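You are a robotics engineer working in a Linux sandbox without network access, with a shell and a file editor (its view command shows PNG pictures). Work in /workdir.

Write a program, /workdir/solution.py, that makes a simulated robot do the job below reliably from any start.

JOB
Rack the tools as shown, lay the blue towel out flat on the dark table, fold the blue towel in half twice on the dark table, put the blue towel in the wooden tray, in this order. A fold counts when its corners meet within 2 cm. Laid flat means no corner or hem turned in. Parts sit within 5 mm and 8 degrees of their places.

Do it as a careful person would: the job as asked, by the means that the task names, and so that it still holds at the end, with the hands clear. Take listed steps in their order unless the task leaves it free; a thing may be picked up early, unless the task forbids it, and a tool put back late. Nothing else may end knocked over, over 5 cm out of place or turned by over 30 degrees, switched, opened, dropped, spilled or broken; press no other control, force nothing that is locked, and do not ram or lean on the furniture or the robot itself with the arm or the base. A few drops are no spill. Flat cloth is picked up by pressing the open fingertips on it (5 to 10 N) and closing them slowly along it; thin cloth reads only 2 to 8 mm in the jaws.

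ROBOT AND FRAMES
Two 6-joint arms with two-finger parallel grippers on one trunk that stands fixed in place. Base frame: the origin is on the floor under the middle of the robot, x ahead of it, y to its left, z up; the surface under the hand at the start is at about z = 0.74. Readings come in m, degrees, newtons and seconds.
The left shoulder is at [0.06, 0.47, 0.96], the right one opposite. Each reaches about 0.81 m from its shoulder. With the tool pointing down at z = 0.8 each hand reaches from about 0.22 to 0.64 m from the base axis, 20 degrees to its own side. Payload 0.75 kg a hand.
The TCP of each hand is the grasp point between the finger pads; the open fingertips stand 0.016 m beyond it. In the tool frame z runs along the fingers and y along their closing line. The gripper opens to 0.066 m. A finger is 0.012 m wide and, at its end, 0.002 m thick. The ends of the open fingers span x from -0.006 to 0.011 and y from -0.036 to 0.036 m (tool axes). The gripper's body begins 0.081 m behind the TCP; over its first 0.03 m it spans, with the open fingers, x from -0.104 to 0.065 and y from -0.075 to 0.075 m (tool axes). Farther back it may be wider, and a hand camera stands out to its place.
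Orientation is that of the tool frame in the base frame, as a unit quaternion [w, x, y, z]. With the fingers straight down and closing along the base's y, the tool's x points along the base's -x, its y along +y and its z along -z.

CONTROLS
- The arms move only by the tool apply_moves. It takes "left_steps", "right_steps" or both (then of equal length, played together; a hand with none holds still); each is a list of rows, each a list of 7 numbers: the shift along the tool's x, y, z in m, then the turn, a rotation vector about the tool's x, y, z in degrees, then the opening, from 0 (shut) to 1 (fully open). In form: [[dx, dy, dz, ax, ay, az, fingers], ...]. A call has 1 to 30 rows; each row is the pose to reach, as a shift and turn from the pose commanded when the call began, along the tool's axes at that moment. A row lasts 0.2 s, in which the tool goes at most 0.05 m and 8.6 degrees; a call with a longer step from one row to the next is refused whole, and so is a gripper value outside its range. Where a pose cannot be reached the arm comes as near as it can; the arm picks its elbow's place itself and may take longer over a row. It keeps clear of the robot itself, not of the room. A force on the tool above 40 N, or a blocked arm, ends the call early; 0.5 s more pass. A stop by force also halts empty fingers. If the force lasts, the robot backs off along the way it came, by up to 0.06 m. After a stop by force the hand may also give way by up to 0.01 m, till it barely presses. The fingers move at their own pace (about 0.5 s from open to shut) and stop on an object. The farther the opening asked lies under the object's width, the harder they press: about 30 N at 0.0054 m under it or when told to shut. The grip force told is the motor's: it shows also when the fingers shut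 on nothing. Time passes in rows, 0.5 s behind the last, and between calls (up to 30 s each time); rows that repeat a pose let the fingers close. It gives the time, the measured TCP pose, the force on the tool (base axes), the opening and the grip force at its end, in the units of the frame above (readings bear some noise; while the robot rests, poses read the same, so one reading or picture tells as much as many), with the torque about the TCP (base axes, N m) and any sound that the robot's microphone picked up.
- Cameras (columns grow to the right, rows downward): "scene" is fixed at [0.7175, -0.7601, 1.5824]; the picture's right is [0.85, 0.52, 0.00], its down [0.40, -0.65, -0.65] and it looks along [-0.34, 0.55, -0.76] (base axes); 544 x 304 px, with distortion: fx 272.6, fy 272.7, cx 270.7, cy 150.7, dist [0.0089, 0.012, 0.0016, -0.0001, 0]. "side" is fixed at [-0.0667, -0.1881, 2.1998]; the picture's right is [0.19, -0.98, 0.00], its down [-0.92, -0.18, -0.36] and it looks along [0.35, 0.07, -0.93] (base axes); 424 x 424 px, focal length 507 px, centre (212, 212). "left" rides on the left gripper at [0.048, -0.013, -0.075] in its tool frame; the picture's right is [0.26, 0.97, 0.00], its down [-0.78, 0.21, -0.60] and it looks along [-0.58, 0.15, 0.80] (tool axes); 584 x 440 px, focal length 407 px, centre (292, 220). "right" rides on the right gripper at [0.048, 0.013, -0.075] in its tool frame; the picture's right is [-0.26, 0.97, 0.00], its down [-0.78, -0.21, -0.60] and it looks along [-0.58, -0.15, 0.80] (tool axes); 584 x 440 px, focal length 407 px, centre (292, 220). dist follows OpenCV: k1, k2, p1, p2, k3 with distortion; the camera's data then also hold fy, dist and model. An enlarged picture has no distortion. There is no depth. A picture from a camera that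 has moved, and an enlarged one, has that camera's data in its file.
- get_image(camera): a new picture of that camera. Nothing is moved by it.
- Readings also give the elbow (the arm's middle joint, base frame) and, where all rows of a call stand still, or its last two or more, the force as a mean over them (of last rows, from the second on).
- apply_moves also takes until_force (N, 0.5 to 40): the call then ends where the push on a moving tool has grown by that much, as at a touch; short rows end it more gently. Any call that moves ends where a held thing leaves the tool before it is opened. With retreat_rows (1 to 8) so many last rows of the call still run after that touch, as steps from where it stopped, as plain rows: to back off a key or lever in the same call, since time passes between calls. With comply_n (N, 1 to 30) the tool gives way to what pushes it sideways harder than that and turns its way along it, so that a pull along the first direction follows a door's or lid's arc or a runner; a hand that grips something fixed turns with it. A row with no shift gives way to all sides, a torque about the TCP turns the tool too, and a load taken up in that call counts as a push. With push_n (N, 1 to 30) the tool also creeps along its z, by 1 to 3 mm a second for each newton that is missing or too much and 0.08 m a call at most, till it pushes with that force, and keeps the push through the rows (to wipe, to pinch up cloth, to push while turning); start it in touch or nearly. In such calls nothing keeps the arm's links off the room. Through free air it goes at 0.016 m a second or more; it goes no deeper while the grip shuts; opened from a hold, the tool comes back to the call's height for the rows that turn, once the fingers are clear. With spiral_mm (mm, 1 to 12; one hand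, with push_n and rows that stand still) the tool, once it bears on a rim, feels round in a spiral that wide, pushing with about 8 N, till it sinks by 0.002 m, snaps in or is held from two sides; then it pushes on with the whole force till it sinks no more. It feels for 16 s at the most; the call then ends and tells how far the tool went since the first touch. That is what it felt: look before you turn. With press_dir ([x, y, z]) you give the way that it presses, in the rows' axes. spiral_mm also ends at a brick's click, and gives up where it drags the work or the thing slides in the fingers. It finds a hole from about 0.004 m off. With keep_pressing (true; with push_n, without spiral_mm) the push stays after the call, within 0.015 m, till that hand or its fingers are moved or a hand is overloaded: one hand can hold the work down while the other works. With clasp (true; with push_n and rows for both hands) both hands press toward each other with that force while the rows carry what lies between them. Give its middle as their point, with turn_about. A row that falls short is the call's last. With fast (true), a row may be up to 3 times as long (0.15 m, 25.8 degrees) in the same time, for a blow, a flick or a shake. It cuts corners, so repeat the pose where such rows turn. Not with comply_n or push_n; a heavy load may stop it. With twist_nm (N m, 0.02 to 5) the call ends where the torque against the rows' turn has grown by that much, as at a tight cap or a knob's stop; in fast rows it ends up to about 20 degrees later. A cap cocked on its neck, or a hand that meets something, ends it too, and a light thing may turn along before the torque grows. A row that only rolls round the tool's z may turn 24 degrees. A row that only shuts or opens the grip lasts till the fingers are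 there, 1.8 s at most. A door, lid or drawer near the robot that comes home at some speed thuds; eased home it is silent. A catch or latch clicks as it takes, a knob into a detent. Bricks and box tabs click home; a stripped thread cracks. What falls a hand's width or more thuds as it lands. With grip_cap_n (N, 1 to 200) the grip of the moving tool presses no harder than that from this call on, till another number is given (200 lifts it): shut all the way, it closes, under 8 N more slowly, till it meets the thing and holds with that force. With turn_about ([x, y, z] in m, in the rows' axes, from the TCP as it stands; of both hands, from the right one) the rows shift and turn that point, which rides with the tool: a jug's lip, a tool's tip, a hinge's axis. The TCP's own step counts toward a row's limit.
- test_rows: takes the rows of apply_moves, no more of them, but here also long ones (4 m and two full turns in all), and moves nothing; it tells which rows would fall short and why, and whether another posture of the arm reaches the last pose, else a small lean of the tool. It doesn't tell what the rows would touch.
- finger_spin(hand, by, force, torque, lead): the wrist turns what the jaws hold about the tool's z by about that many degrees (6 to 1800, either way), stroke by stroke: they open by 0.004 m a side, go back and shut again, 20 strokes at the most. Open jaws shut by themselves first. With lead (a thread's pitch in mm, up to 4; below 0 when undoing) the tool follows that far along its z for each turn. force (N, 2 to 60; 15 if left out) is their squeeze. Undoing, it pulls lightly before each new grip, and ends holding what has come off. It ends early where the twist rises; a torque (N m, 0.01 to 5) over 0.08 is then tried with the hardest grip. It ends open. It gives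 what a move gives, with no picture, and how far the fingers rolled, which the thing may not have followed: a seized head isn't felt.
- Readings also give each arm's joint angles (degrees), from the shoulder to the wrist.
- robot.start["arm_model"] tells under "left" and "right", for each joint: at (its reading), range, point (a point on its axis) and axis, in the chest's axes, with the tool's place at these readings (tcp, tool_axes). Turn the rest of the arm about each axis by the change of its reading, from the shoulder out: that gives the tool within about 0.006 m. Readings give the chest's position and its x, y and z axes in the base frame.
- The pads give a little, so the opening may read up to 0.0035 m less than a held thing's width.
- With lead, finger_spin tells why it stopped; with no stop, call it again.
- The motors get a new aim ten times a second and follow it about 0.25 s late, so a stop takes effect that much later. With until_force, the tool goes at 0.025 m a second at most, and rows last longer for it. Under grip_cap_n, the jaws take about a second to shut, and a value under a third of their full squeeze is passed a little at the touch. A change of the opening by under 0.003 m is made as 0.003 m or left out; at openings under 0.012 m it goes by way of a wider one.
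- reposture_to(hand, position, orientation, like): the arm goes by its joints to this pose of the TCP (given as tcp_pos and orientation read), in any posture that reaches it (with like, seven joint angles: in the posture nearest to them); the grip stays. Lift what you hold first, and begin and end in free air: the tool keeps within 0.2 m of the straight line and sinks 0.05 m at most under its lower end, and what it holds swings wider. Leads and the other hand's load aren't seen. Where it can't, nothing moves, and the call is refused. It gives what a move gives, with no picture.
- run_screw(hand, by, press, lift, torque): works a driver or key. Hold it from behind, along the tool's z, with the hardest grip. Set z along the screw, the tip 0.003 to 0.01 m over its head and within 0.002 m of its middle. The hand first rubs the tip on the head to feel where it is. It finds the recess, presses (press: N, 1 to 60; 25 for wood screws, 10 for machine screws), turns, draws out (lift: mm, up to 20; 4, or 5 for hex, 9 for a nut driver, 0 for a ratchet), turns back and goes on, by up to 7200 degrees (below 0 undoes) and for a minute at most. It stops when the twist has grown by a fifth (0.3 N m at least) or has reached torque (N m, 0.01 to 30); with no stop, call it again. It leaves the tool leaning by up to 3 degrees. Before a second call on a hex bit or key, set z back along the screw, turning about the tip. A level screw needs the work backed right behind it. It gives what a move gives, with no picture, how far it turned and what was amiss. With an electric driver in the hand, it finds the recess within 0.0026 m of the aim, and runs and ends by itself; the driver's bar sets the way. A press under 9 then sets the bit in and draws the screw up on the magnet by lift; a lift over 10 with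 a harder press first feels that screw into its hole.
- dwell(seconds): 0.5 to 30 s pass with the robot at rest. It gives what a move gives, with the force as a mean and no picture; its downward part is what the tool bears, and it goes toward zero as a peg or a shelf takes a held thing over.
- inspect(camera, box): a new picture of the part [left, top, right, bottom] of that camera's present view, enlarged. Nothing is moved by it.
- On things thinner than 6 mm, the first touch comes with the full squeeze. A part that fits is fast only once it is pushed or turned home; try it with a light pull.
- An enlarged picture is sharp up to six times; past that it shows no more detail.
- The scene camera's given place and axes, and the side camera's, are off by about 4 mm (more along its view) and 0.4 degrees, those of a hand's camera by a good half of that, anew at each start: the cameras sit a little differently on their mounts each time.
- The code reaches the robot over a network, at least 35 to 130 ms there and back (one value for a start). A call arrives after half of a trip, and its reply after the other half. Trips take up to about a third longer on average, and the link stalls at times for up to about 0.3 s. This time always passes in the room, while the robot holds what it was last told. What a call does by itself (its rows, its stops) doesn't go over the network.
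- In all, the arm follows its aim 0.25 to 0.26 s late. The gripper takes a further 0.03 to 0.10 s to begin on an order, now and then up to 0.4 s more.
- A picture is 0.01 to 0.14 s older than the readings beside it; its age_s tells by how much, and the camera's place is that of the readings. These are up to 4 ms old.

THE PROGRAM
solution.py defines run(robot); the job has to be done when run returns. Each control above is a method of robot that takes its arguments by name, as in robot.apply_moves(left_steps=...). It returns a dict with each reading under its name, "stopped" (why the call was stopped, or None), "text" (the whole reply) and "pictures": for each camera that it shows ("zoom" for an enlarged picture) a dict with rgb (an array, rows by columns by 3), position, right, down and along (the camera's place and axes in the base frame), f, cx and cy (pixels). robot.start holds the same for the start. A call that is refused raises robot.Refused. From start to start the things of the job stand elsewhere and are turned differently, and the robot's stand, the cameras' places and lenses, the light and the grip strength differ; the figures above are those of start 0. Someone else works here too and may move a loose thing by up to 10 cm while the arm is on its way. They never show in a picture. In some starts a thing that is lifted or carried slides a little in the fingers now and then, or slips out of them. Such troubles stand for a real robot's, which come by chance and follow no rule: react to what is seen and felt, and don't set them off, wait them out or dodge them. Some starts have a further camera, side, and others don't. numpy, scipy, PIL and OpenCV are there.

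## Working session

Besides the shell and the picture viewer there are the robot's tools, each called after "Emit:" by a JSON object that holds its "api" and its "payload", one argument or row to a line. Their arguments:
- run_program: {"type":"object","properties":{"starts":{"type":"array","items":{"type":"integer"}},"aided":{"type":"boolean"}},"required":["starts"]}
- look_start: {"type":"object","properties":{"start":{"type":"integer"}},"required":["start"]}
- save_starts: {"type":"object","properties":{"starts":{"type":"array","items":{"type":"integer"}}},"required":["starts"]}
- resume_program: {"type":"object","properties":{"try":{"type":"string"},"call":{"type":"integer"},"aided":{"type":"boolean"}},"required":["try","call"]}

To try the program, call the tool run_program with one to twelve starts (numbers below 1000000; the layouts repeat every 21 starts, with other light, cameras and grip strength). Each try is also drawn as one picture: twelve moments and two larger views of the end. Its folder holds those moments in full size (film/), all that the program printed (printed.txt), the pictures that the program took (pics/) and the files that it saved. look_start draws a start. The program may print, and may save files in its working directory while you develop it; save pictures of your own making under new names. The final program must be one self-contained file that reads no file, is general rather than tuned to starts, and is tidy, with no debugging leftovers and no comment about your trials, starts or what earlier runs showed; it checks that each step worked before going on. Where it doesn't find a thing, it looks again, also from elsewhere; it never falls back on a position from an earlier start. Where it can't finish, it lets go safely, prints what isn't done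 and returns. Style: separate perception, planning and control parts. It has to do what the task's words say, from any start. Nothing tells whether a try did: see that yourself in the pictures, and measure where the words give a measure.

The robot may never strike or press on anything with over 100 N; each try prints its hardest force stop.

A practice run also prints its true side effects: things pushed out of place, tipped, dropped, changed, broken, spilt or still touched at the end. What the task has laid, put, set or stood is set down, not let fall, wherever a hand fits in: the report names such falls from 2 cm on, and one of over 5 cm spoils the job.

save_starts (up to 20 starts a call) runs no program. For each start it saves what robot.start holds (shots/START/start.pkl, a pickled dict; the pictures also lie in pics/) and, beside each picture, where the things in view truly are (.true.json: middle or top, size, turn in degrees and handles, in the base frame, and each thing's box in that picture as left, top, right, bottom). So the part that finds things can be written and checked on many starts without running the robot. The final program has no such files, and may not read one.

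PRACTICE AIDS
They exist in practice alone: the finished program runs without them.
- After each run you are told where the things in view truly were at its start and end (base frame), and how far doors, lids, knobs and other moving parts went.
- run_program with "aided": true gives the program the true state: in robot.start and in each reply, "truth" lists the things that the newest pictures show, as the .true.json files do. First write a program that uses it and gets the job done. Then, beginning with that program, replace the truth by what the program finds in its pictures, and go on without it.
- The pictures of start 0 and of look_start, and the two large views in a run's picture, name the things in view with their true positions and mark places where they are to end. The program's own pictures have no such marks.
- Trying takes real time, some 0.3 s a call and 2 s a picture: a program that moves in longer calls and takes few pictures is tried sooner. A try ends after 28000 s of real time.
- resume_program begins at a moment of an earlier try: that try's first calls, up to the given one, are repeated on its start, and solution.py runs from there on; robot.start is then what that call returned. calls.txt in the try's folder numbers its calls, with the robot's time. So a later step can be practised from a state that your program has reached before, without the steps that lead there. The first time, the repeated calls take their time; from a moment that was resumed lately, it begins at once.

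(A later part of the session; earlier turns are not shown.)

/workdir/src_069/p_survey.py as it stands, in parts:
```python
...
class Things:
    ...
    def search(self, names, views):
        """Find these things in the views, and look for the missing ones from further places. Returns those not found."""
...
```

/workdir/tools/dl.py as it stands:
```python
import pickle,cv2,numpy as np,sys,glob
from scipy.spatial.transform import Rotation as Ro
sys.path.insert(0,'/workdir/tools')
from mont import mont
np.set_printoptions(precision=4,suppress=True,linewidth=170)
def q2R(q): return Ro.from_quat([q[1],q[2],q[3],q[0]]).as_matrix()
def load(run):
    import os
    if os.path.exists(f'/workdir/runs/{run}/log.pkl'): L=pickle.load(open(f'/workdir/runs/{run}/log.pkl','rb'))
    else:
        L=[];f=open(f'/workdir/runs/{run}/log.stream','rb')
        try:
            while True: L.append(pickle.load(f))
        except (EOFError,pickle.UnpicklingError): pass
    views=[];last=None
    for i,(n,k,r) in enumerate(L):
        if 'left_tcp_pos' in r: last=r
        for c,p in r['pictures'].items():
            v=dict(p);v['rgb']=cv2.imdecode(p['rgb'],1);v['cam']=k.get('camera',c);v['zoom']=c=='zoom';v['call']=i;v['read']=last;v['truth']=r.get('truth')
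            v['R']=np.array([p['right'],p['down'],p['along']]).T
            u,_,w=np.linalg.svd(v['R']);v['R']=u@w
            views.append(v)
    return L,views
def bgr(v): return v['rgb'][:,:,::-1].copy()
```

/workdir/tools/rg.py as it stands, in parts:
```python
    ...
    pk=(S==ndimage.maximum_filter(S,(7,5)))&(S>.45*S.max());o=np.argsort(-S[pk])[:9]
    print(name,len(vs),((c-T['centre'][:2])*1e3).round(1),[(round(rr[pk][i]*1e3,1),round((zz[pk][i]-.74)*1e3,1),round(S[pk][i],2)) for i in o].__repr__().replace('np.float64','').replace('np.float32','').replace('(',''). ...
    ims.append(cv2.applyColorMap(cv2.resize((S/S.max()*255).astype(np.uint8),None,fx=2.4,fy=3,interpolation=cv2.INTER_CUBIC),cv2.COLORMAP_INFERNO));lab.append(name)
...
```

```bash
cd /workdir; awk '/RACK.*jigger/{p=1} /RACK.*muddler/{p=0} p' runs/070_start118/o.txt | sed 's/np.float64//g' | grep -v "miss" | cut -c1-170 | tail -n +27 | head -40; cat src/d_thing_sight.py
```

```text
[204 259s] seek jigger ((0.28), array([0.6391, 0.281 , 0.74  ]))
[204 259s] seek jigger ((0.2), array([0.6226, 0.1815, 0.74  ]))
[206 263s] seek jigger ((0.14), array([0.4691, 0.5715, 0.74  ]))
[206 263s] seek jigger ((0.2), array([0.6226, 0.1815, 0.74  ]))
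[208 267s] seek jigger ((0.68), array([0.6787, 0.0209, 0.74  ]))
[212 274s] seek jigger ((0.09), array([0.6939, 0.0926, 0.74  ]))
[212 274s] seek jigger ((0.19), array([0.6203, 0.1824, 0.74  ]))
[214 279s] seek jigger ((0.27), array([0.6382, 0.2813, 0.74  ]))
[214 279s] seek jigger ((0.19), array([0.6203, 0.1824, 0.74  ]))
[216 283s] seek jigger ((0.21), array([0.6812, 0.3382, 0.74  ]))
[216 283s] seek jigger ((0.19), array([0.6203, 0.1824, 0.74  ]))
[218 288s] seek jigger ((0.7), array([0.6783, 0.0215, 0.74  ]))
[222 295s] seek jigger ((0.08), array([0.6941, 0.0926, 0.74  ]))
[222 295s] seek jigger ((0.19), array([0.6198, 0.1827, 0.74  ]))
[224 300s] seek jigger ((0.28), array([0.6023, 0.299 , 0.74  ]))
[224 300s] seek jigger ((0.2), array([0.6009, 0.344 , 0.74  ]))
[226 304s] seek jigger ((0.22), array([0.6706, 0.3444, 0.74  ]))
[226 304s] seek jigger ((0.19), array([0.6198, 0.1827, 0.74  ]))
[228 308s] seek jigger ((0.3), array([0.5054, 0.2124, 0.74  ]))
[228 308s] seek jigger ((0.3), array([0.5054, 0.2124, 0.74  ]))
[230 312s] seek jigger ((0.15), array([0.6174, 0.194 , 0.74  ]))
[230 312s] seek jigger ((0.14), array([0.4693, 0.5704, 0.74  ]))
[232 317s] seek jigger ((0.25), array([0.414 , 0.1818, 0.74  ]))
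[232 317s] seek jigger ((0.14), array([0.4693, 0.5704, 0.74  ]))
[234 321s] seek jigger ((0.25), array([ 0.6883, -0.0707,  0.74  ]))
[234 321s] seek jigger ((0.14), array([0.4693, 0.5704, 0.74  ]))
[236 326s] seek jigger ((0.15), array([0.2778, 0.5766, 0.74  ]))
[236 326s] seek jigger ((0.15), array([0.3781, 0.2359, 0.74  ]))
[238 330s] seek jigger ((0.13), array([0.4728, 0.5801, 0.74  ]))
[238 330s] seek jigger ((0.15), array([0.3781, 0.2359, 0.74  ]))
[240 335s] seek jigger ((0.27), array([0.4815, 0.1653, 0.74  ]))
[240 335s] seek jigger ((0.16), array([0.4335, 0.2447, 0.74  ]))
[242 340s] seek jigger ((0.18), array([0.4653, 0.2216, 0.74  ]))
[242 340s] seek jigger ((0.11), array([ 0.69  , -0.0707,  0.74  ]))
[244 345s] seek jigger ((0.23), array([0.3911, 0.2332, 0.74  ]))
[244 345s] seek jigger ((0.11), array([ 0.69  , -0.0707,  0.74  ]))
[246 349s] seek jigger ((0.26), array([ 0.688 , -0.0706,  0.74  ]))
[246 349s] seek jigger ((0.15), array([ 0.6884, -0.0704,  0.74  ]))
[246 349s] TROUBLE the jigger cannot be brought to its place ['_run_code', '<module>', 'run', 'main', 'rack']
[246 349s] FAIL jigger the jigger cannot be brought to its place
# ======================================================================================
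# Perception: finding the rigid things
# ======================================================================================

Sighting = namedtuple("Sighting", "pose fit")


def standing(place, yaw=0.0):
    return Pose(at_height(place, TABLE_Z), turn(2, yaw))


def edge_field(image):
    """The edges of a colour image with even contrast, as the cosine and sine of twice their normal's angle."""
    dx, dy = (cv2.Sobel(image, cv2.CV_32F, *order) / 8.0 for order in ((1, 0), (0, 1)))
    field = np.dstack([(dx * dx - dy * dy).sum(-1), 2.0 * (dx * dy).sum(-1)])
    return field / (cv2.GaussianBlur(np.hypot(field[..., 0], field[..., 1]), (0, 0), 1.5) + 0.03)[..., None]


def normal_code(tangents):
    """What the edge field holds on an edge that runs this way."""
    x, y = np.moveaxis(unit(tangents), -1, 0)
    return np.stack([y * y - x * x, -2.0 * x * y], -1)


def soft_picture(view, sigma):
    return cv2.GaussianBlur(np.sqrt(view.rgb.astype(np.float32) + 8.0), (0, 0), sigma)


def edge_pyramid(view):
    if view.edges is None:
        view.edges = [edge_field(soft_picture(view, 0.8)) * view.clear[..., None]]
        for _ in range(4):
            view.edges.append(cv2.pyrDown(view.edges[-1]))
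    return view.edges


def hide_edges_of(view, other):
    """Mark as blocked in the view what shows as an edge in the other, taken from the same place."""
    view.clear, view.edges = view.clear * (1.0 - np.minimum(length(edge_pyramid(other)[0]), 1.0)).astype(np.float32), None


def edge_support(shape, poses, view):
    """How well the view shows the contour at each of these poses, which are much alike: a sum, and the number of its points."""
    edges = shape.contour((view.pose.p - poses.p[0]) @ poses.R[0])
    points = poses.p[0] + edges[:, :3] @ poses.R[0].T
    seen = view.sees(points)
    if seen.sum() < 8:
        return np.zeros(len(poses.p)), 0
    pixels = view.project(poses.p[:, None] + edges[seen, :3] @ np.swapaxes(poses.R, 1, 2))[0]
    code = normal_code(view.project(points[seen] + 1e-4 * edges[seen, 3:] @ poses.R[0].T)[0] - pixels[0])
    level = int(np.clip(np.log2(length(pixels - pixels[0]).mean() + 1e-6) - 0.5, 0, 4))
    return (view.sample(edge_pyramid(view)[level], pixels / 2 ** level) * code).sum((1, 2)), seen.sum()


def fit_of(shape, pose, views):
    """About 1 if all of the contour that is in view shows at this pose, about 0 if the thing is not there."""
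    total, count = np.sum([[s[0], n] for view in views for s, n in [edge_support(shape, Pose(pose.p[None], pose.R[None]), view)]], 0)
    return total / (count + 20.0)


def align(shape, pose, views, spread, about=None):
    """The pose nearby at which the shape fits the views best.

    spread tells how far it may be shifted along and turned about the axes of a frame, by default the thing's own.
    """
    about, spread = about or pose, np.array(spread, float)
    random = np.random.default_rng(0)
    mean, covariance = np.zeros(6), np.eye(6)

    def moved(steps):
        R = about.R @ from_rotvec(steps[..., 3:] * spread[3:]) @ about.R.T
        return Pose(about.p + (steps[..., :3] * spread[:3]) @ about.R.T + R @ (pose.p - about.p), R @ pose.R)

    for _ in range(5 + 3 * np.count_nonzero(spread)):
        steps = np.vstack([mean, random.multivariate_normal(mean, covariance, 40 * np.count_nonzero(spread))]) * (spread > 0)
        sums, counts = zip(*(edge_support(shape, moved(steps), view) for view in views))
        best = steps[np.argsort(0.002 * (steps ** 2).sum(1) - np.sum(sums, 0) / (sum(counts) + 20.0))[:len(steps) // 6]]
        covariance = 0.25 * covariance + 0.75 * (best - mean).T @ (best - mean) / len(best)
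        mean = best.mean(0)
    found = Pose(moved(mean).p, nearest_rotation(moved(mean).R))
    return max((Sighting(choice, fit_of(shape, choice, views)) for choice in (found, pose)), key=lambda sighting: sighting.fit)


def align_standing(shape, pose, views, shift=0.003):
    return align(shape, pose, views, (shift, shift, 0.0, 0.0, 0.0, 500.0 * shift * np.sign(np.ptp(shape.yaws))))


def align_end(shape, pose, view, top):
    """Where the top or the foot of a standing thing shows in a close view, which may itself be some millimetres off."""
    end = Slice(shape, shape.height - 0.04, shape.height) if top else Slice(shape, 0.0, 0.022)
    return align_standing(end, align(end, pose, [view], (0.004, 0.004, 0.0, 0.0, 0.0, 0.0)).pose, [view], 0.001)


def level_field(views, chart, z):
    """The edges that the views agree on at this height, on the chart."""
    total, weight = np.zeros(chart.shape + (2,), np.float32), np.full(chart.shape, 0.7, np.float32)
    for view in views:
        seen = cv2.erode(view.coverage(chart, z, 0.35).astype(np.uint8), disc(2))
        if seen.any():
            blur = max(0.4 * chart.step * view.K[0, 0] / (view.pose.p[2] - z), 0.6)
            total += edge_field(view.flatten(soft_picture(view, blur), chart, z)) * seen[..., None]
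            weight += seen
    return cv2.GaussianBlur(total / weight[..., None], (0, 0), 0.8)


def red_spots(views, chart, z):
    """From 0 to 1: how much each cell looks like a small spot that is redder than wood or copper."""
    total, weight = np.zeros(chart.shape, np.float32), np.full(chart.shape, 0.3, np.float32)
    for view in views:
        red, green, blue = np.moveaxis(soft_picture(view, 1.0) ** 2, -1, 0)
        tint, seen = view.flatten((red - green - 1.2 * np.abs(green - blue)) / red, chart, z), view.coverage(chart, z, 0.35)
        total += seen * np.clip(8.0 * (tint - np.maximum(masked_blur(tint, seen, 0.01 / chart.step), 0.0)), 0.0, 1.0)
        weight += seen
    return cv2.GaussianBlur(total / weight, (0, 0), 0.002 / chart.step)


def redness(views, point):
    """From 0 to 1: how plainly a red spot shows at the point."""
    chart = Chart.around(point, 0.03, 0.002)
    return min(red_spots(views, chart, point[2])[13:-13, 13:-13].max() / 0.35, 1.0)


def likely_places(shape, views, chart, allowed, count):
    """The poses on the allowed cells of the chart where the shape's level edges show best."""
    edges = shape.level_edges
    half = int(shape.reach / chart.step) + 2
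    wide = Chart(chart.low - half * chart.step, chart.place(np.array(chart.shape) - 1 + half), chart.step)
    fields = {z: level_field(views, wide, TABLE_Z + z) for z in np.unique(edges[:, 2])}
    red = None if shape.red_spot is None else red_spots(views, wide, TABLE_Z + shape.red_spot[2])
    best, best_yaw = np.full((2,) + chart.shape, -1.0, np.float32)
    for yaw in np.arange(shape.yaws[0], shape.yaws[1] + 1e-6, np.degrees(2.0 * chart.step / shape.reach)):
        R = turn(2, yaw)[:2, :2]
        cells, code = np.round(edges[:, :2] @ R.T / chart.step).astype(int) + half, normal_code((edges[:, 3:5] @ R.T)[:, ::-1])
        score = np.zeros(chart.shape, np.float32)
        for z, field in fields.items():
            kernel = np.zeros((2 * half + 1,) * 2 + (2,), np.float32)
            np.add.at(kernel, tuple(cells[edges[:, 2] == z].T), code[edges[:, 2] == z])
            score += cv2.matchTemplate(field, kernel, cv2.TM_CCORR)
        if red is not None:
            row, column = np.round(R @ shape.red_spot[:2] / chart.step).astype(int) + half
            score *= red[row:row + chart.shape[0], column:column + chart.shape[1]]
        best_yaw[score > best] = yaw
        best = np.maximum(best, score)
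    best *= allowed
    peaks = np.argwhere((best == ndimage.maximum_filter(best, int(0.02 / chart.step))) & (best > 0.4 * best.max()))
    peaks = sorted(peaks, key=lambda cell: -best[tuple(cell)])[:count]
    return [standing(chart.place(cell), best_yaw[tuple(cell)]) for cell in peaks]


def nearest_views(shape, pose, views, count=5):
    """The views that show the most of a thing at this pose from the nearest."""
    points = pose.p + shape.edges[::3, :3] @ pose.R.T
    return sorted(views, key=lambda view: -view.sees(points).mean() / length(view.pose.p - pose.p))[:count]


def find(shape, views, low, high, taken):
    """The best sighting of a thing that stands between these corners and off the solids that are taken; or None."""
    chart = Chart(low, high, max(0.0015, shape.reach / 45))
    places = chart.places()
    allowed = np.all([np.ones(chart.shape, bool)] + [solid.ground_distance(places) > 0.008 + 0.014 * (shape.red_spot is not None) for solid in taken], 0)
    sightings = [align_standing(shape, pose, nearest_views(shape, pose, views)) for pose in likely_places(shape, views, chart, allowed, 3)]
    if shape.red_spot is not None:
        sightings = [Sighting(pose, fit * redness(views, pose.p + pose.R @ shape.red_spot)) for pose, fit in sightings]
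    return max(sightings, key=lambda sighting: sighting.fit, default=None)


def align_held(shape, held, pivot, view, slide):
    """How a thing lies in the fingers, in the tool frame, if it may have slid about so far from there and swung about its pivot."""
    grip = within(view.tool, Pose(held.p + held.R @ pivot, np.eye(3)))
    found = align(shape, within(view.tool, held), [view], (slide, 0.0, slide, 0.0, 1500.0 * slide, 0.0), grip)
    return Sighting(relative(view.tool, found.pose), found.fit)


def free_width(views):
    """How far to the left the table is seen to run before a wall rises from it."""
    chart = Chart((0.27, 0.55), (0.85, 0.95), 0.004)
    seen = np.any([view.coverage(chart, sine=0.35) for view in views], 0).sum(0)
    ends = (level_field(views, chart, TABLE_Z)[..., 0].sum(0) > 0.1 * (seen + 20)) | (seen < 5)
    return chart.place((0, np.argmax(np.append(ends, True))))[1] - 0.008


def outline_of(shape, pose):
    return pose.p + shape.edges[:, :3] @ pose.R.T


def solids_of(shape, pose):
    yaw = bearing(pose.R[:, 0])
    return [Solid(pose.p + pose.R @ (x, y, 0.0), pose.p[2] + top, (a, b), yaw, radius) for x, y, a, b, radius, top in shape.blocks]
```

```bash
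cd /workdir/tools; rm -f ../view/a.png; python3 top.py 5 0.0016 0.24 070_start122:m638,m683,m728,m773,m818 070_start112:m329 070_start118:m392,m440 070_start121:m337,m370 070_start123:m332,m422,m503,m551 070_start119:m632 2>&1 | tail -3; awk '/^.592 /{p=1} p' ../runs/070_start122/o.txt | grep -E "hems|pinched|stretch|hung|edge|far|pulled" | sed 's/np.float64//g; s/array//g' | cut -c1-260 | head -34
```

```text
[592 847s] hems [((0.352116226581303), [(([0.326 , 0.0881]), (0.3985507676383456)), (([ 0.5167, -0.2116]), 2.0)])]
[598 858s] pinched left 6.8/15 right 2.2/19
[603 864s] stretch 0.3068199919481301 0.008061106573195587 0.308556009991209
[605 867s] hung 0.6000000000000001 [ 599 -170  767] [ 596 -154  985] [596 176 974] [572 170 781] open 0.16
[607 872s] edge [ 453 -183  741] [ 246 -152  768] [247 179 755] [423 154 741] open 0.79 [([246., 154., 763.]), ([ 246., -155.,  765.])]
[612 878s] far left [0.437  0.1695] [ 452 -184  741] [ 245 -153  767] [254 162 674] [420 153 741] open 0.79
[622 892s] far right [ 0.449 -0.183] [ 450 -186  741] [ 249 -149  705] [234 166 679] [421 153 741] open 0.78
[629 903s] pulled {'left': ((0.11050000000000004), (0.010750000000000145)), 'right': ((0.09850000000000009), (0.0027500000000001447))} [ 543 -178  741] [ 286 -169  741] [292 193 741] [529 156 741] open 0.98
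[638 918s] hems [((0.35828184297905225), [(([0.2908, 0.1961]), (0.3593560187468414)), (([ 0.281, -0.162]), (1.069382034756189))]), ((0.3370713722393684), [(([ 0.5418, -0.1813]), (0.38853762008288045)), (([0.5672, 0.1548]), 2.0)]), ((0.3782243588588697), [(([ 0
[644 930s] pinched left 2.6/21 right 2.4/20
[650 937s] hung 0.6000000000000001 [ 609 -177  763] [ 597 -178  975] [597 170 978] [579 180 788] open 0.13
[652 942s] edge [ 467 -172  741] [ 244 -177  759] [246 174 759] [416 166 741] open 0.82 [([245., 154., 763.]), ([ 246., -155.,  765.])]
[657 949s] far left [0.4475 0.168 ] [ 466 -172  741] [ 243 -178  758] [242 149 706] [415 166 741] open 0.83
[667 962s] far right [ 0.4655 -0.168 ] [ 465 -173  741] [ 253 -171  703] [242 149 706] [416 165 741] open 0.84
[674 972s] pulled {'left': ((0.10000000000000009), (0.004000000000000167)), 'right': ((0.08200000000000007), (-0.0039999999999998335))} [ 547 -169  741] [ 281 -171  741] [281 193 741] [512 168 741] open 0.99
[683 985s] hems [((0.35950362093599836), [(([0.2804, 0.1961]), (0.31124723523022657)), (([ 0.272 , -0.1633]), (0.7144549250546715))]), ((0.3757758070047204), [(([ 0.5426, -0.1727]), (0.34787991587547723)), (([0.5387, 0.2035]), 2.0)]), ((0.35977293612473227), [
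[689 996s] pinched left 2.4/31 right 2.6/14
[695 1004s] hung 0.6000000000000001 [ 605 -188  761] [ 596 -176  974] [591 166 965] [592 165 786] open 0.16
[697 1009s] edge [ 464 -192  741] [ 244 -177  760] [239 172 746] [448 162 741] open 0.85 [([246., 150., 764.]), ([ 245., -151.,  765.])]
[702 1016s] far left [0.464  0.1635] [ 464 -192  741] [ 243 -178  759] [245 156 708] [448 162 741] open 0.87
[712 1029s] far right [ 0.4625 -0.189 ] [ 463 -192  741] [ 243 -159  713] [245 155 708] [450 160 741] open 0.87
[719 1039s] pulled {'left': ((0.08350000000000007), (0.01675000000000015)), 'right': ((0.08500000000000008), (0.00875000000000015))} [ 546 -176  741] [ 283 -180  741] [278 192 741] [528 167 741] open 0.98
[728 1054s] hems [((0.3679066510048639), [(([0.2753, 0.1909]), (0.2779736530711867)), (([ 0.2768, -0.177 ]), (0.6481050249666112))]), ((0.37602748299271915), [(([ 0.5444, -0.1787]), (0.36769169294010245)), (([0.5505, 0.1982]), 2.0)]), ((0.34733503221404644), [
[734 1066s] pinched left 2.4/31 right 2.6/21
[740 1074s] hung 0.6000000000000001 [ 618 -186  764] [ 597 -174  964] [591 172 964] [594 167 785] open 0.17
[742 1079s] edge [ 465 -189  741] [ 247 -174  747] [238 178 744] [449 164 741] open 0.85 [([246., 157., 763.]), ([ 247., -158.,  764.])]
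[747 1085s] far left [0.4685 0.162 ] [ 464 -189  741] [ 246 -174  745] [244 160 708] [449 164 741] open 0.86
[757 1099s] far right [ 0.461  -0.1875] [ 463 -190  741] [ 250 -166  698] [244 159 708] [451 162 741] open 0.87
[764 1109s] pulled {'left': ((0.07900000000000007), (0.01675000000000015)), 'right': ((0.08650000000000008), (0.00875000000000015))} [ 545 -175  741] [ 273 -182  741] [273 193 741] [524 168 741] open 0.99
[773 1124s] hems [((0.3504080509138242), [(([ 0.543 , -0.1765]), (0.34225852836177895)), (([0.5523, 0.1738]), 2.0)]), ((0.3770015880820861), [(([ 0.543 , -0.1765]), (0.34225852836177895)), (([0.5461, 0.2012]), 2.0)]), ((0.3728684677656823), [(([0.2708, 0.1938]
[779 1136s] pinched left 2.8/11 right 2.4/31
[785 1144s] hung 0.6000000000000001 [ 612 -187  763] [ 606 -182  962] [592 173 964] [593 166 787] open 0.16
[787 1149s] edge [ 465 -189  741] [ 251 -182  745] [239 177 743] [447 165 741] open 0.86 [([245., 160., 763.]), ([ 246., -162.,  764.])]
[792 1156s] far left [0.4655 0.1635] [ 465 -189  741] [ 251 -182  744] [244 176 687] [447 165 741] open 0.86
```

View /workdir/view/a.png

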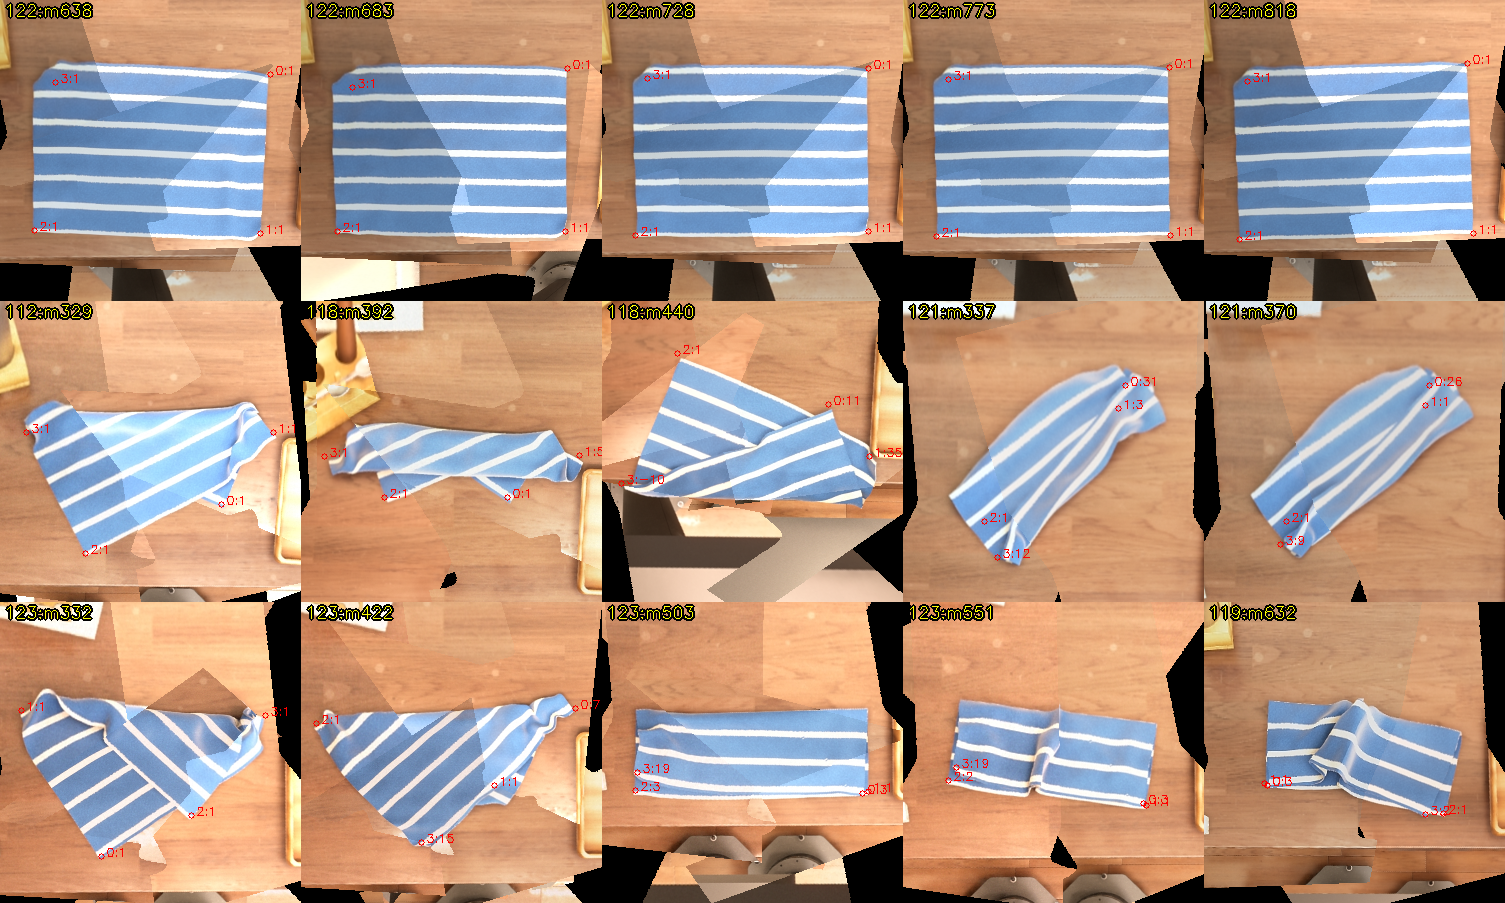

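```bash
cd /workdir/tools; cat lib.py; cat > st2.py <<'EOF'
import re,glob,numpy as np
np.set_printoptions(precision=0,suppress=True,linewidth=200)
A=[];B=[]
for d in sorted(glob.glob('/workdir/runs/06[89]_*')+glob.glob('/workdir/runs/070_*')):
    L=open(d+'/o.txt').read().split('\n');top=None;prev=None
    for i,l in enumerate(L):
        if ' MAP ' in l:
            c=re.findall(r'\[ *(-?\d+) +(-?\d+) +(\d+)\]',l)[-4:];c=np.array(c,float)
        m=re.search(r'STAGE (\d) (\d)',l)
        if not m or len(c)<4: continue
        if m.groups()==('2','2'):
            z=c[:,2];top=[0,3] if z[0]+z[3]>z[1]+z[2] else [1,2];bot=[1,2] if top==[0,3] else [0,3]
            s=c[top,0]-c[bot,0];A.append(s);strip=s
        elif m.group(1)=='3' and prev==('2','2'):
            o=top;i_=bot;o=sorted(o,key=lambda k:-c[k,2]);i_=[k^1 for k in o]
            side=np.sign(c[:,1].mean()-float(re.findall(r'-?\d+\.\d+',[x for x in L[:i] if 'edge' in x][-1])[1])*0-0) if 0 else 0
            far=[x for x in L[:i] if re.search(r'\] edge (left|right)',x)][-1].split()[3];sg=-1 if far=='left' else 1
            q=c[[o[0],i_[0],i_[1],o[1]]][:,:2];q=(q-q[1:3].mean(0))*[1,sg]
            print(d[-12:],far,'strip top short',strip,'x',q[:,0],'out',q[:,1],'max',l.split()[-1]);B.append(q)
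        prev=m.groups()
A=np.array(A);print('strip',np.median(A),A.std());B=np.array(B);print(np.median(B,0).T)
EOF
python3 st2.py
```

```text
import sys,glob,os
os.environ.setdefault('OMP_NUM_THREADS','1');os.environ.setdefault('OPENBLAS_NUM_THREADS','1')
sys.path.insert(0,'/workdir/tools')
from dl import *
for f in sorted(glob.glob('/workdir/src/*.py')): exec(compile(open(f).read(),f,'exec'))
def start_of(L):
    s=dict(L[0][2]);s['pictures']={c:{**p,'rgb':cv2.imdecode(p['rgb'],1)} for c,p in s['pictures'].items()};return s
def models_of(L):
    s=start_of(L);return {h:ArmModel(h,s) for h in HANDS}
def mkview(v,models):
    h=v['cam'];V=View(v,models.get(h),v['read'][h+'_gripper_width'] if h in HANDS else 0);V.call=v['call'];V.cam=h;V.truth=v.get('truth');V.read=v['read'];return V

def allviews(run,cams=HANDS):
    L,V=load(run);M=models_of(L)
    e=[r['errors'] for _,_,r in L if 'errors' in r]
    if e:
        for h in HANDS: M[h].errors=e[-1][h]
    elif os.path.exists(f'/workdir/runs/{run}/cal.pkl'):
        for h,x in pickle.load(open(f'/workdir/runs/{run}/cal.pkl','rb')).items(): M[h].errors=x
    return L,M,{v['call']:mkview(v,M) for v in V if v['cam'] in cams and v['call']>0 and not v['zoom']}
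def tr(v,name):
    for t in v.truth or []:
        if t['name']==name and 'top' not in t: return t
def up(im): return np.ascontiguousarray(im[::-1,::-1,::-1] if im.ndim==3 else im[::-1,::-1])
def truth(L,last=False):
    T={}
    for _,_,r in (L if last else L[::-1]):
        for t in r.get('truth') or []: T[t['name']+('T' if 'top' in t else '')]=t
    return T
068_start101 left strip top short [-3. -6.] x [ 3. -2.  2. 57.] out [ 3. -1.  1. 12.] max 60
068_start102 right strip top short [-1.  3.] x [ 1. -1.  1.  6.] out [6. 0. 0. 3.] max 9
068_start103 right strip top short [  0. -21.] x [42. -2.  2. 37.] out [138.  28. -28. 140.] max 172
068_start104 left strip top short [0. 1.] x [ 8. -0.  0.  6.] out [ 8.  1. -1.  4.] max 12
068_start105 right strip top short [-6. -1.] x [ 1. -1.  1.  9.] out [ 2.  2. -2. 10.] max 15
068_start105 right strip top short [ 5. -2.] x [ 6. -1.  1. 48.] out [-2.  4. -4. -4.] max 50
068_start108 left strip top short [-2. -5.] x [-2.  0. -0. 80.] out [  4.  -1.   1. -57.] max 101
068_start110 right strip top short [-3. -3.] x [ 4. -2.  2. 80.] out [  6.   2.  -2. -60.] max 103
068_start111 left strip top short [ 0. -1.] x [ 2. -2.  2.  8.] out [ 4. -0.  0. -0.] max 12
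069_start102 right strip top short [-2. -4.] x [-1. -2.  2.  8.] out [-2.  1. -1.  0.] max 10
069_start105 right strip top short [-20.  -2.] x [ 8.  0. -0. 20.] out [10.  0. -0. 30.] max 37
069_start110 right strip top short [-2. -1.] x [18.  0. -0. 12.] out [19. -2.  2.  9.] max 28
070_start113 left strip top short [-1.  1.] x [ 1. -2.  2. 17.] out [-1. -3.  3.  9.] max 23
070_start114 right strip top short [-3. -5.] x [ 0.  0.  0. 13.] out [ 6.  4. -4. 10.] max 19
070_start115 right strip top short [-4. -7.] x [-2. -2.  2.  8.] out [ 6. -2.  2. 10.] max 16
070_start116 right strip top short [-3. -2.] x [ 2. -0.  0.  6.] out [ 0. -0.  0.  6.] max 15
070_start117 right strip top short [-2.  0.] x [ 4. -2.  2.  8.] out [ 2.  0. -0.  8.] max 16
070_start120 left strip top short [-3. -5.] x [ 16.  16. -16.   4.] out [ 26.  24. -24.  -0.] max 60
070_start120 right strip top short [-4. -3.] x [ 6. -0.  0.  4.] out [13.  0.  0.  5.] max 15
070_start121 right strip top short [-3.  6.] x [ 2.  0. -0. 12.] out [ 3.  2. -2.  8.] max 17
070_start122 left strip top short [-4. -2.] x [-2. -1.  1. 16.] out [ 9.  1. -1. 13.] max 21
strip -2.0 6.874912586856874
[[ 2. -1.  1. 12.]
 [ 6.  0. -0.  8.]]
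```

```bash
cd /workdir; sed -n 1,130p src/b_views.py; sed -n 60,284p src/m_control.py
```

```text
# ======================================================================================
# Perception: views and calibration
# ======================================================================================

# One open finger's outline: (x, y, z) in the tool frame, y counted outward from its pad.
FINGER_SHAPE = np.array([[x, y, z] for z, xs, ys in ((0.017, (-0.007, 0.007), (0.0, 0.003)),
                                                     (-0.020, (-0.019, 0.019), (0.0, 0.013)),
                                                     (-0.050, (-0.029, 0.029), (0.0, 0.020)))
                         for x in xs for y in ys])


class Chart:
    """A level grid over the table; rows run along x and columns along y."""

    def __init__(self, low, high, step):
        self.low, self.step = np.array(low[:2], float), step
        self.shape = tuple(int(n) + 1 for n in np.round((np.array(high[:2]) - self.low) / step))

    @classmethod
    def around(cls, centre, radius, step):
        return cls(np.asarray(centre)[:2] - radius, np.asarray(centre)[:2] + radius, step)

    def place(self, cells):
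        return self.low + np.asarray(cells, float) * self.step

    def cell(self, xy):
        return (np.asarray(xy)[..., :2] - self.low) / self.step

    def places(self):
        return self.place(np.moveaxis(np.indices(self.shape), 0, -1))

    def sample(self, image, xy, outside=0.0):
        cells = np.moveaxis(self.cell(xy), -1, 0)
        return ndimage.map_coordinates(image.astype(np.float32), cells, order=1, cval=outside)


class View:
    """One picture with its camera. A hand camera's pose follows the calibration of its arm."""

    def __init__(self, picture, model=None, opening=MAX_OPENING):
        self.rgb = np.ascontiguousarray(picture["rgb"], np.uint8)
        self.K = np.array([[picture["f"], 0.0, picture["cx"] - 0.5],
                           [0.0, picture.get("fy", picture["f"]), picture["cy"] - 0.5], [0.0, 0.0, 1.0]])
        if "dist" in picture:
            self.rgb = cv2.undistort(self.rgb, self.K, np.array(picture["dist"], float))
        self.size = self.rgb.shape[1::-1]
        self.model, self.pose = model, camera_pose(picture)
        self.clear = np.ones(self.rgb.shape[:2], np.uint8)
        self.edges = None
        if model is not None:
            self.joints = model.camera_joints(self.pose)
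            self.update()
            self._hide_fingers(opening)

    def update(self):
        self.pose = self.model.true_camera(self.joints)
        self.tool = self.model.forward(self.joints + self.model.errors[:6])

    def _hide_fingers(self, opening):
        for side in (-1.0, 1.0):
            shape = (FINGER_SHAPE + [0.0, opening / 2, 0.0]) * [1.0, side, 1.0]
            self.hide(self.tool.p + shape @ self.tool.R.T, 8)

    def hide(self, points, margin=0):
        """Mark the outline of these points as blocked."""
        pixels, depth = self.project(points)
        if (depth > 0.005).sum() >= 3:
            hull = cv2.convexHull(np.clip(pixels[depth > 0.005], -5000, 5000).astype(np.int32))
            cv2.fillPoly(self.clear, [hull], 0)
            cv2.polylines(self.clear, [hull], True, 0, 2 * margin + 1)
            self.edges = None

    def hide_balls(self, centres, radii):
        pixels, depth = self.project(centres)
        for pixel, distance, radius in zip(pixels, depth, radii):
            if distance > radius and np.abs(pixel).max() < 5000:
                cv2.circle(self.clear, tuple(int(n) for n in pixel), int(self.K[0, 0] * (1.2 * radius + 0.005) / distance), 0, -1)

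    def project(self, points):
        c = (np.asarray(points) - self.pose.p) @ self.pose.R @ self.K.T
        return c[..., :2] / np.maximum(c[..., 2:], 1e-6), c[..., 2]

    def box_round(self, point, radius):
        """Left, top, right and bottom of the part of the picture that shows so much round the point."""
        pixel, depth = self.project(point)
        half = min(self.K[0, 0] * radius / depth, min(self.size) / 2 - 1)
        middle = np.clip(pixel, half, np.array(self.size) - half)
        return [int(n) for n in (*(middle - half), *(middle + half))]

    def rays(self, pixels):
        """Directions in the camera's own axes, scaled to unit depth."""
        return at_height(pixels, 1.0) @ np.linalg.inv(self.K).T

    def on_level(self, pixels, z):
        d = self.rays(pixels) @ self.pose.R.T
        return self.pose.p + d * ((z - self.pose.p[2]) / d[..., 2])[..., None]

    def sample(self, image, pixels):
        """Values of a picture-sized array at these pixels; zero outside."""
        flat = np.asarray(pixels, np.float32).reshape(-1, 2)
        count = len(flat)
        grid = np.concatenate([flat, np.zeros((-count % 1024, 2), np.float32)]).reshape(-1, 1024, 2)
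        values = cv2.remap(image, np.clip(grid, -9, 9999), None, cv2.INTER_LINEAR)
        return values.reshape((-1,) + image.shape[2:])[:count].reshape(np.shape(pixels)[:-1] + image.shape[2:])

    def sees(self, points):
        pixels, depth = self.project(points)
        return (self.sample(self.clear, pixels) > 0) & (depth > 0.01)

    def homography(self, chart, z):
        plane = np.array([[0.0, chart.step, chart.low[0]], [chart.step, 0.0, chart.low[1]], [0.0, 0.0, z]])
        return self.K @ self.pose.R.T @ (plane - np.outer(self.pose.p, UP))

    def flatten(self, image, chart, z=TABLE_Z):
        """A picture-sized array as it would lie on the chart at this height."""
        return cv2.warpPerspective(image, self.homography(chart, z), chart.shape[::-1],
                                   flags=cv2.INTER_LINEAR | cv2.WARP_INVERSE_MAP)

    def steep_part(self, sine):
        """Mask of the clear pixels that look down at least this steeply."""
        rays = self.rays(np.moveaxis(np.indices(self.clear.shape)[::-1], 0, -1).astype(np.float32))
        return self.clear * (unit(rays) @ self.pose.R[2] < -sine)

    def coverage(self, chart, z=TABLE_Z, sine=0.25):
        """Which cells of the chart the view shows."""
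        ahead = (at_height(chart.places(), z) - self.pose.p) @ self.pose.R[:, 2] > 0
        return (self.flatten(self.steep_part(sine) * 255, chart, z) > 250) & ahead


def masked_blur(image, mask, sigma):
        pose, aim = self.pose, self.aim
        return Pose(target.p + aim.p - pose.p, aim.R @ pose.R.T @ target.R)

    def take_commands(self, path):
        """Note the commands that were just run. Over short moves the sag is averaged, since each ends a little off by chance."""
        weight = 1.0 if np.abs(path[-1] - self.command).max() > 4.0 else 0.75
        for step in np.diff(np.vstack([self.command, path]), axis=0):
            self.slack = np.clip(self.slack + step, -SLACK, SLACK)
        self.command = path[-1]
        self.sag += weight * (self.command - self.slack - self.joints - self.sag)

    def leading(self, target):
        """Commands that take up the joints' slack at once and then lead the tool straight to the target."""
        path = self.model.straight(self.joints, target)
        way = path[-1] - (self.command - self.slack - self.sag)
        return np.vstack([self.command, path + self.sag + np.where(np.abs(way) > 0.06, np.sign(way) * SLACK, self.slack)])

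    def give_under(self, force):
        """How far the commands have to run ahead of the joints for a push of this force straight down."""
        heights = self.model.forward(self.joints + 0.01 * np.vstack([np.zeros(6), np.eye(6)])).p[:, 2]
        return force * (heights[0] - heights[1:]) / np.radians(0.01) / JOINT_STIFFNESS

    def rows(self, path, grips):
        p, R = self.model.forward(self._sent)
        poses = self.model.forward(path - self.model.errors[:6])
        shifts, turns = (poses.p - p) @ R, to_rotvec(R.T @ poses.R)
        return np.column_stack([shifts, turns, np.clip(grips / MAX_OPENING, 0.0, 1.0)]).tolist()


def eased(count):
    """Fractions of a way for so many rows, with a gentle start and end."""
    speed = np.minimum(np.minimum(np.arange(count) + 1, count - np.arange(count)), 2.5)
    return np.cumsum(speed) / speed.sum()


def resampled(path, fractions):
    return np.stack([np.interp(fractions, np.linspace(0.0, 1.0, len(path)), column) for column in path.T], -1)


class Body:
    """Both arms and the cameras. All poses and angles are true ones; the readings' errors are dealt with here."""

    ROW_TIME = 0.2

    def __init__(self, robot):
        self.robot = robot
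        self.room = Room()
        self.arms = {hand: Arm(hand, robot.start) for hand in HANDS}
        self.models = {hand: arm.model for hand, arm in self.arms.items()}
        self.planners = {hand: Planner(self.arms[hand], self.arms[OTHER[hand]], self.room) for hand in HANDS}
        self.fixed_cameras = [name for name in robot.start["pictures"] if name not in HANDS]
        self.reply = robot.start

    def _call(self, name, **arguments):
        try:
            self.reply = getattr(self.robot, name)(**arguments)
        except self.robot.Refused as refusal:
            note('REFUSED', name, refusal)  #DEV
            raise Trouble("the robot refused a call: %s" % refusal) from refusal
        for arm in self.arms.values():
            arm.take_readings(self.reply)

    def look(self, camera, box=None):
        """A new view, or this part of it enlarged, with the robot's own parts marked as blocked."""
        if box is None:
            picture = self.robot.get_image(camera=camera)["pictures"][camera]
        else:
            picture = self.robot.inspect(camera=camera, box=box)["pictures"]["zoom"]
        view = View(picture, self.models[camera], self.arms[camera].width) if camera in HANDS else View(picture)
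        for hand, arm in self.arms.items():
            if hand != camera:
                view.hide_balls(*arm.model.balls(arm.joints, arm.width))
        return view

    def check_time(self):
        if self.reply["t"] > TIME_LIMIT:
            raise Trouble("the work has taken too long")

    def wait(self, seconds):
        self._call("dwell", seconds=seconds)

    def play(self, rows, grips=None, **how):
        """Run rows of joint angles, the same number for each hand. Returns whether all of them were run."""
        count = len(next(iter(rows.values())))
        grips = {hand: np.broadcast_to((grips or {}).get(hand, self.arms[hand].grip), count) for hand in rows}
        for part in np.array_split(np.arange(count), -(-count // 30)):
            steps = {hand + "_steps": self.arms[hand].rows(rows[hand][part], grips[hand][part]) for hand in rows}
            self._call("apply_moves", **steps, **how)
            cut_short = bool(self.reply["stopped"]) or any("out of reach" in key for key in self.reply)
            for hand in rows:
                arm = self.arms[hand]
                arm.grip = float(grips[hand][part[-1]])
                arm.take_commands(rows[hand][part])
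                if cut_short:
                    arm.command, arm.command_known, arm.sag = arm.joints, False, np.zeros(6)
                elif "push_n" in how:
                    aim = arm.aim
                    way = aim.R @ how.get("press_dir", (0.0, 0.0, 1.0))
                    crept = way * ((arm.pose.p - aim.p) @ way + 0.003)
                    arm.command, arm.command_known = arm.model.inverse(Pose(aim.p + crept, aim.R)), False
            if cut_short:
                return False
        return True

    def follow(self, paths, speed=0.2, hold=0, grips=None, **how):
        """Lead the hands along their paths in step, at this speed at the most, and stay for some rows."""
        fine = np.linspace(0.0, 1.0, 129)
        costs = np.full(128, 1e-4)
        for hand, path in paths.items():
            q = resampled(path, fine)
            p, R = self.models[hand].forward(q)
            costs = np.max([costs, length(np.diff(p, axis=0)) / (speed * self.ROW_TIME), np.abs(np.diff(q, axis=0)).max(1) / 12.0,
                            length(to_rotvec(np.swapaxes(R[:-1], 1, 2) @ R[1:])) / 7.8], 0)
        count = int(np.ceil(costs.sum()))
        while np.diff(eased(count), prepend=0.0).max() * costs.sum() > 1.0:
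            count += 1
        stations = np.interp(np.append(eased(count), [1.0] * hold) * costs.sum(), np.append(0.0, np.cumsum(costs)), fine)
        return self.play({hand: resampled(path, stations) for hand, path in paths.items()}, grips, **how)

    def glide(self, goals, speed=0.2, hold=0, grips=None):
        """Go straight to these postures."""
        paths = {hand: self.models[hand].glide(self.arms[hand].command, goal) for hand, goal in goals.items()}
        return self.follow(paths, speed, hold, grips)

    def travel(self, goals, speed=0.2, hold=0, grips=None, gap=0.03, **how):
        """Go to these postures by free routes; both arms at once if they keep clear of each other that way."""
        for hand in goals:
            self.regain_command(hand)
        if len(goals) == 2:
            paths = {hand: self.planners[hand].route(goal, gap, other=False, **how) for hand, goal in goals.items()}
            apart = [self.planners["left"].clearance(paths["left"], other=other, **how) for other in (paths["right"], False)]
            if (apart[0] >= np.minimum(apart[1], min(apart[0][0], apart[0][-1], 0.03))).all():
                return self.follow(paths, speed, hold, grips)
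        order = sorted(goals, key=lambda hand: -self.planners[hand].clearance(goals[hand], **how))
        return all([self.follow({hand: self.planners[hand].route(goals[hand], gap, **how)}, speed, hold, grips) for hand in order])

    def shift(self, aims, speed=0.1, hold=0, grips=None, **how):
        """Move the aims straight to poses nearby."""
        paths = {hand: self.models[hand].straight(self.arms[hand].command, aim) for hand, aim in aims.items()}
        for hand, path in paths.items():
            if np.abs(np.diff(path, axis=0)).max() > 20.0:
                paths[hand] = self.models[hand].glide(self.arms[hand].command, path[-1])
        return self.follow(paths, speed, hold, grips, **how)

    def lift(self, hands, height, speed=0.1, **how):
        """Raise the hands by this height, or by as much of it as their joints allow."""
        aims = {}
        for hand in hands:
            arm = self.arms[hand]
            ease = arm.model.ease(arm.model.straight(arm.command, raised(arm.aim, height)))
            aims[hand] = raised(arm.aim, height * np.cumprod(ease[1:] > min(ease[0], 0.0) - 1.0).mean())
        return self.shift(aims, speed, **how)

    def settle(self, targets, speed=0.08, **how):
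        """Move so that the tools, not just their aims, come to the targets."""
        return self.shift({hand: self.arms[hand].allowing_for_lag(t) for hand, t in targets.items()}, speed, 1, **how)

    def steer(self, targets, speed=0.08):
        """Bring the tools straight to targets nearby, as exactly as the joints' friction allows."""
        return self.follow({hand: self.arms[hand].leading(target) for hand, target in targets.items()}, speed, 1)

    def sweep(self, hand, target, opening):
        """Lead the tool straight to a target nearby while its fingers go evenly to this opening."""
        arm, t = self.arms[hand], np.append(eased(4), 1.0)
        return self.play({hand: resampled(arm.leading(target), t)}, {hand: arm.grip + t * (opening - arm.grip)})

    def home_in(self, hand, target, tolerance):
        """Come down to just over the target, and try for a while to get plumb over it within the tolerance."""
        for count, height in enumerate((0.009, 0.0045, 0.004, 0.0035, 0.003, 0.003)):
            if count < 2 or length((self.arms[hand].pose.p - target.p)[:2]) > tolerance:
                self.steer({hand: raised(target, height)})
                miss(self, hand, raised(target, height))  #DEV

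    def sink(self, hand, goal, force, beyond=0.0):
        """Go plumb down to the goal or so far beyond, pushing with up to this force or till something clicks; then ease off.

        Returns how far over the goal the tool stays, and whether there was a click.
        """
        arm, push, click = self.arms[hand], 0.0, False
        for _ in range(25):
            height, more = arm.pose.p[2] - goal.p[2], min(4.0, force + 0.5 - push)
            if click or push >= force or height < 0.0015 - beyond:
                break
            if push > 2.5:
                plumb = 0.6 * (arm.model.inverse(raised(goal, height)) - arm.joints)
                went = self.follow({hand: np.array([arm.command, arm.command + plumb + arm.give_under(more)])}, 0.08, 1)
            else:
                push, more = push / 2, min(more, TOOL_STIFFNESS * (height + beyond))
                went = self.steer({hand: raised(goal, height - more / TOOL_STIFFNESS)})
            push = max(push + more - TOOL_STIFFNESS * (height - (arm.pose.p[2] - goal.p[2])), 0.0) * went
            click = "snap" in (self.reply.get("heard") or "")
            miss(self, hand, goal, 'push %.0f' % push)  #DEV
            if not went:
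                break
        if push > 2.5:
            self.follow({hand: np.array([arm.command, arm.command - arm.give_under(np.clip(arm.force[2], 0.0, push))])}, 0.08, 1)
            miss(self, hand, goal, 'eased')  #DEV
        return arm.pose.p[2] - goal.p[2], click

    def set_grips(self, grips, rows=1, **how):
        """Open or shut the fingers evenly over so many rows, the arms at rest."""
        t = np.arange(1, rows + 1) / rows
        ramps = {hand: self.arms[hand].grip + t * (grip - self.arms[hand].grip) for hand, grip in grips.items()}
        return self.play({hand: np.tile(self.arms[hand].command, (rows, 1)) for hand in grips}, ramps, **how)

    def pushing(self, hands, force, way=-UP):
        """What a call needs to push with this force: one hand this way, two hands each along its fingers."""
        first, *others = hands
        return {"push_n": force} if others else {"push_n": force, "press_dir": (self.arms[first].aim.R.T @ way).tolist()}

    def press(self, hands, force, rows, way=-UP, **how):
        """Creep on till the tools push with that force."""
        return self.set_grips({hand: self.arms[hand].grip for hand in hands}, rows, **self.pushing(hands, force, way), **how)

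    def regain_command(self, hand):
        """In free air, give the arm an absolute pose again after a call that ended at an unknown one."""
        arm = self.arms[hand]
        if not arm.command_known:
            pose = raised(arm.read, 0.008)
            x, y, z, w = Rotation.from_matrix(pose.R).as_quat()
            with suppress(Trouble):
                self._call("reposture_to", hand=hand, position=pose.p.tolist(), orientation=[w, x, y, z], like=arm.angles)
                arm.command, arm.command_known = arm.model.inverse(pose) + arm.model.errors[:6], True
```

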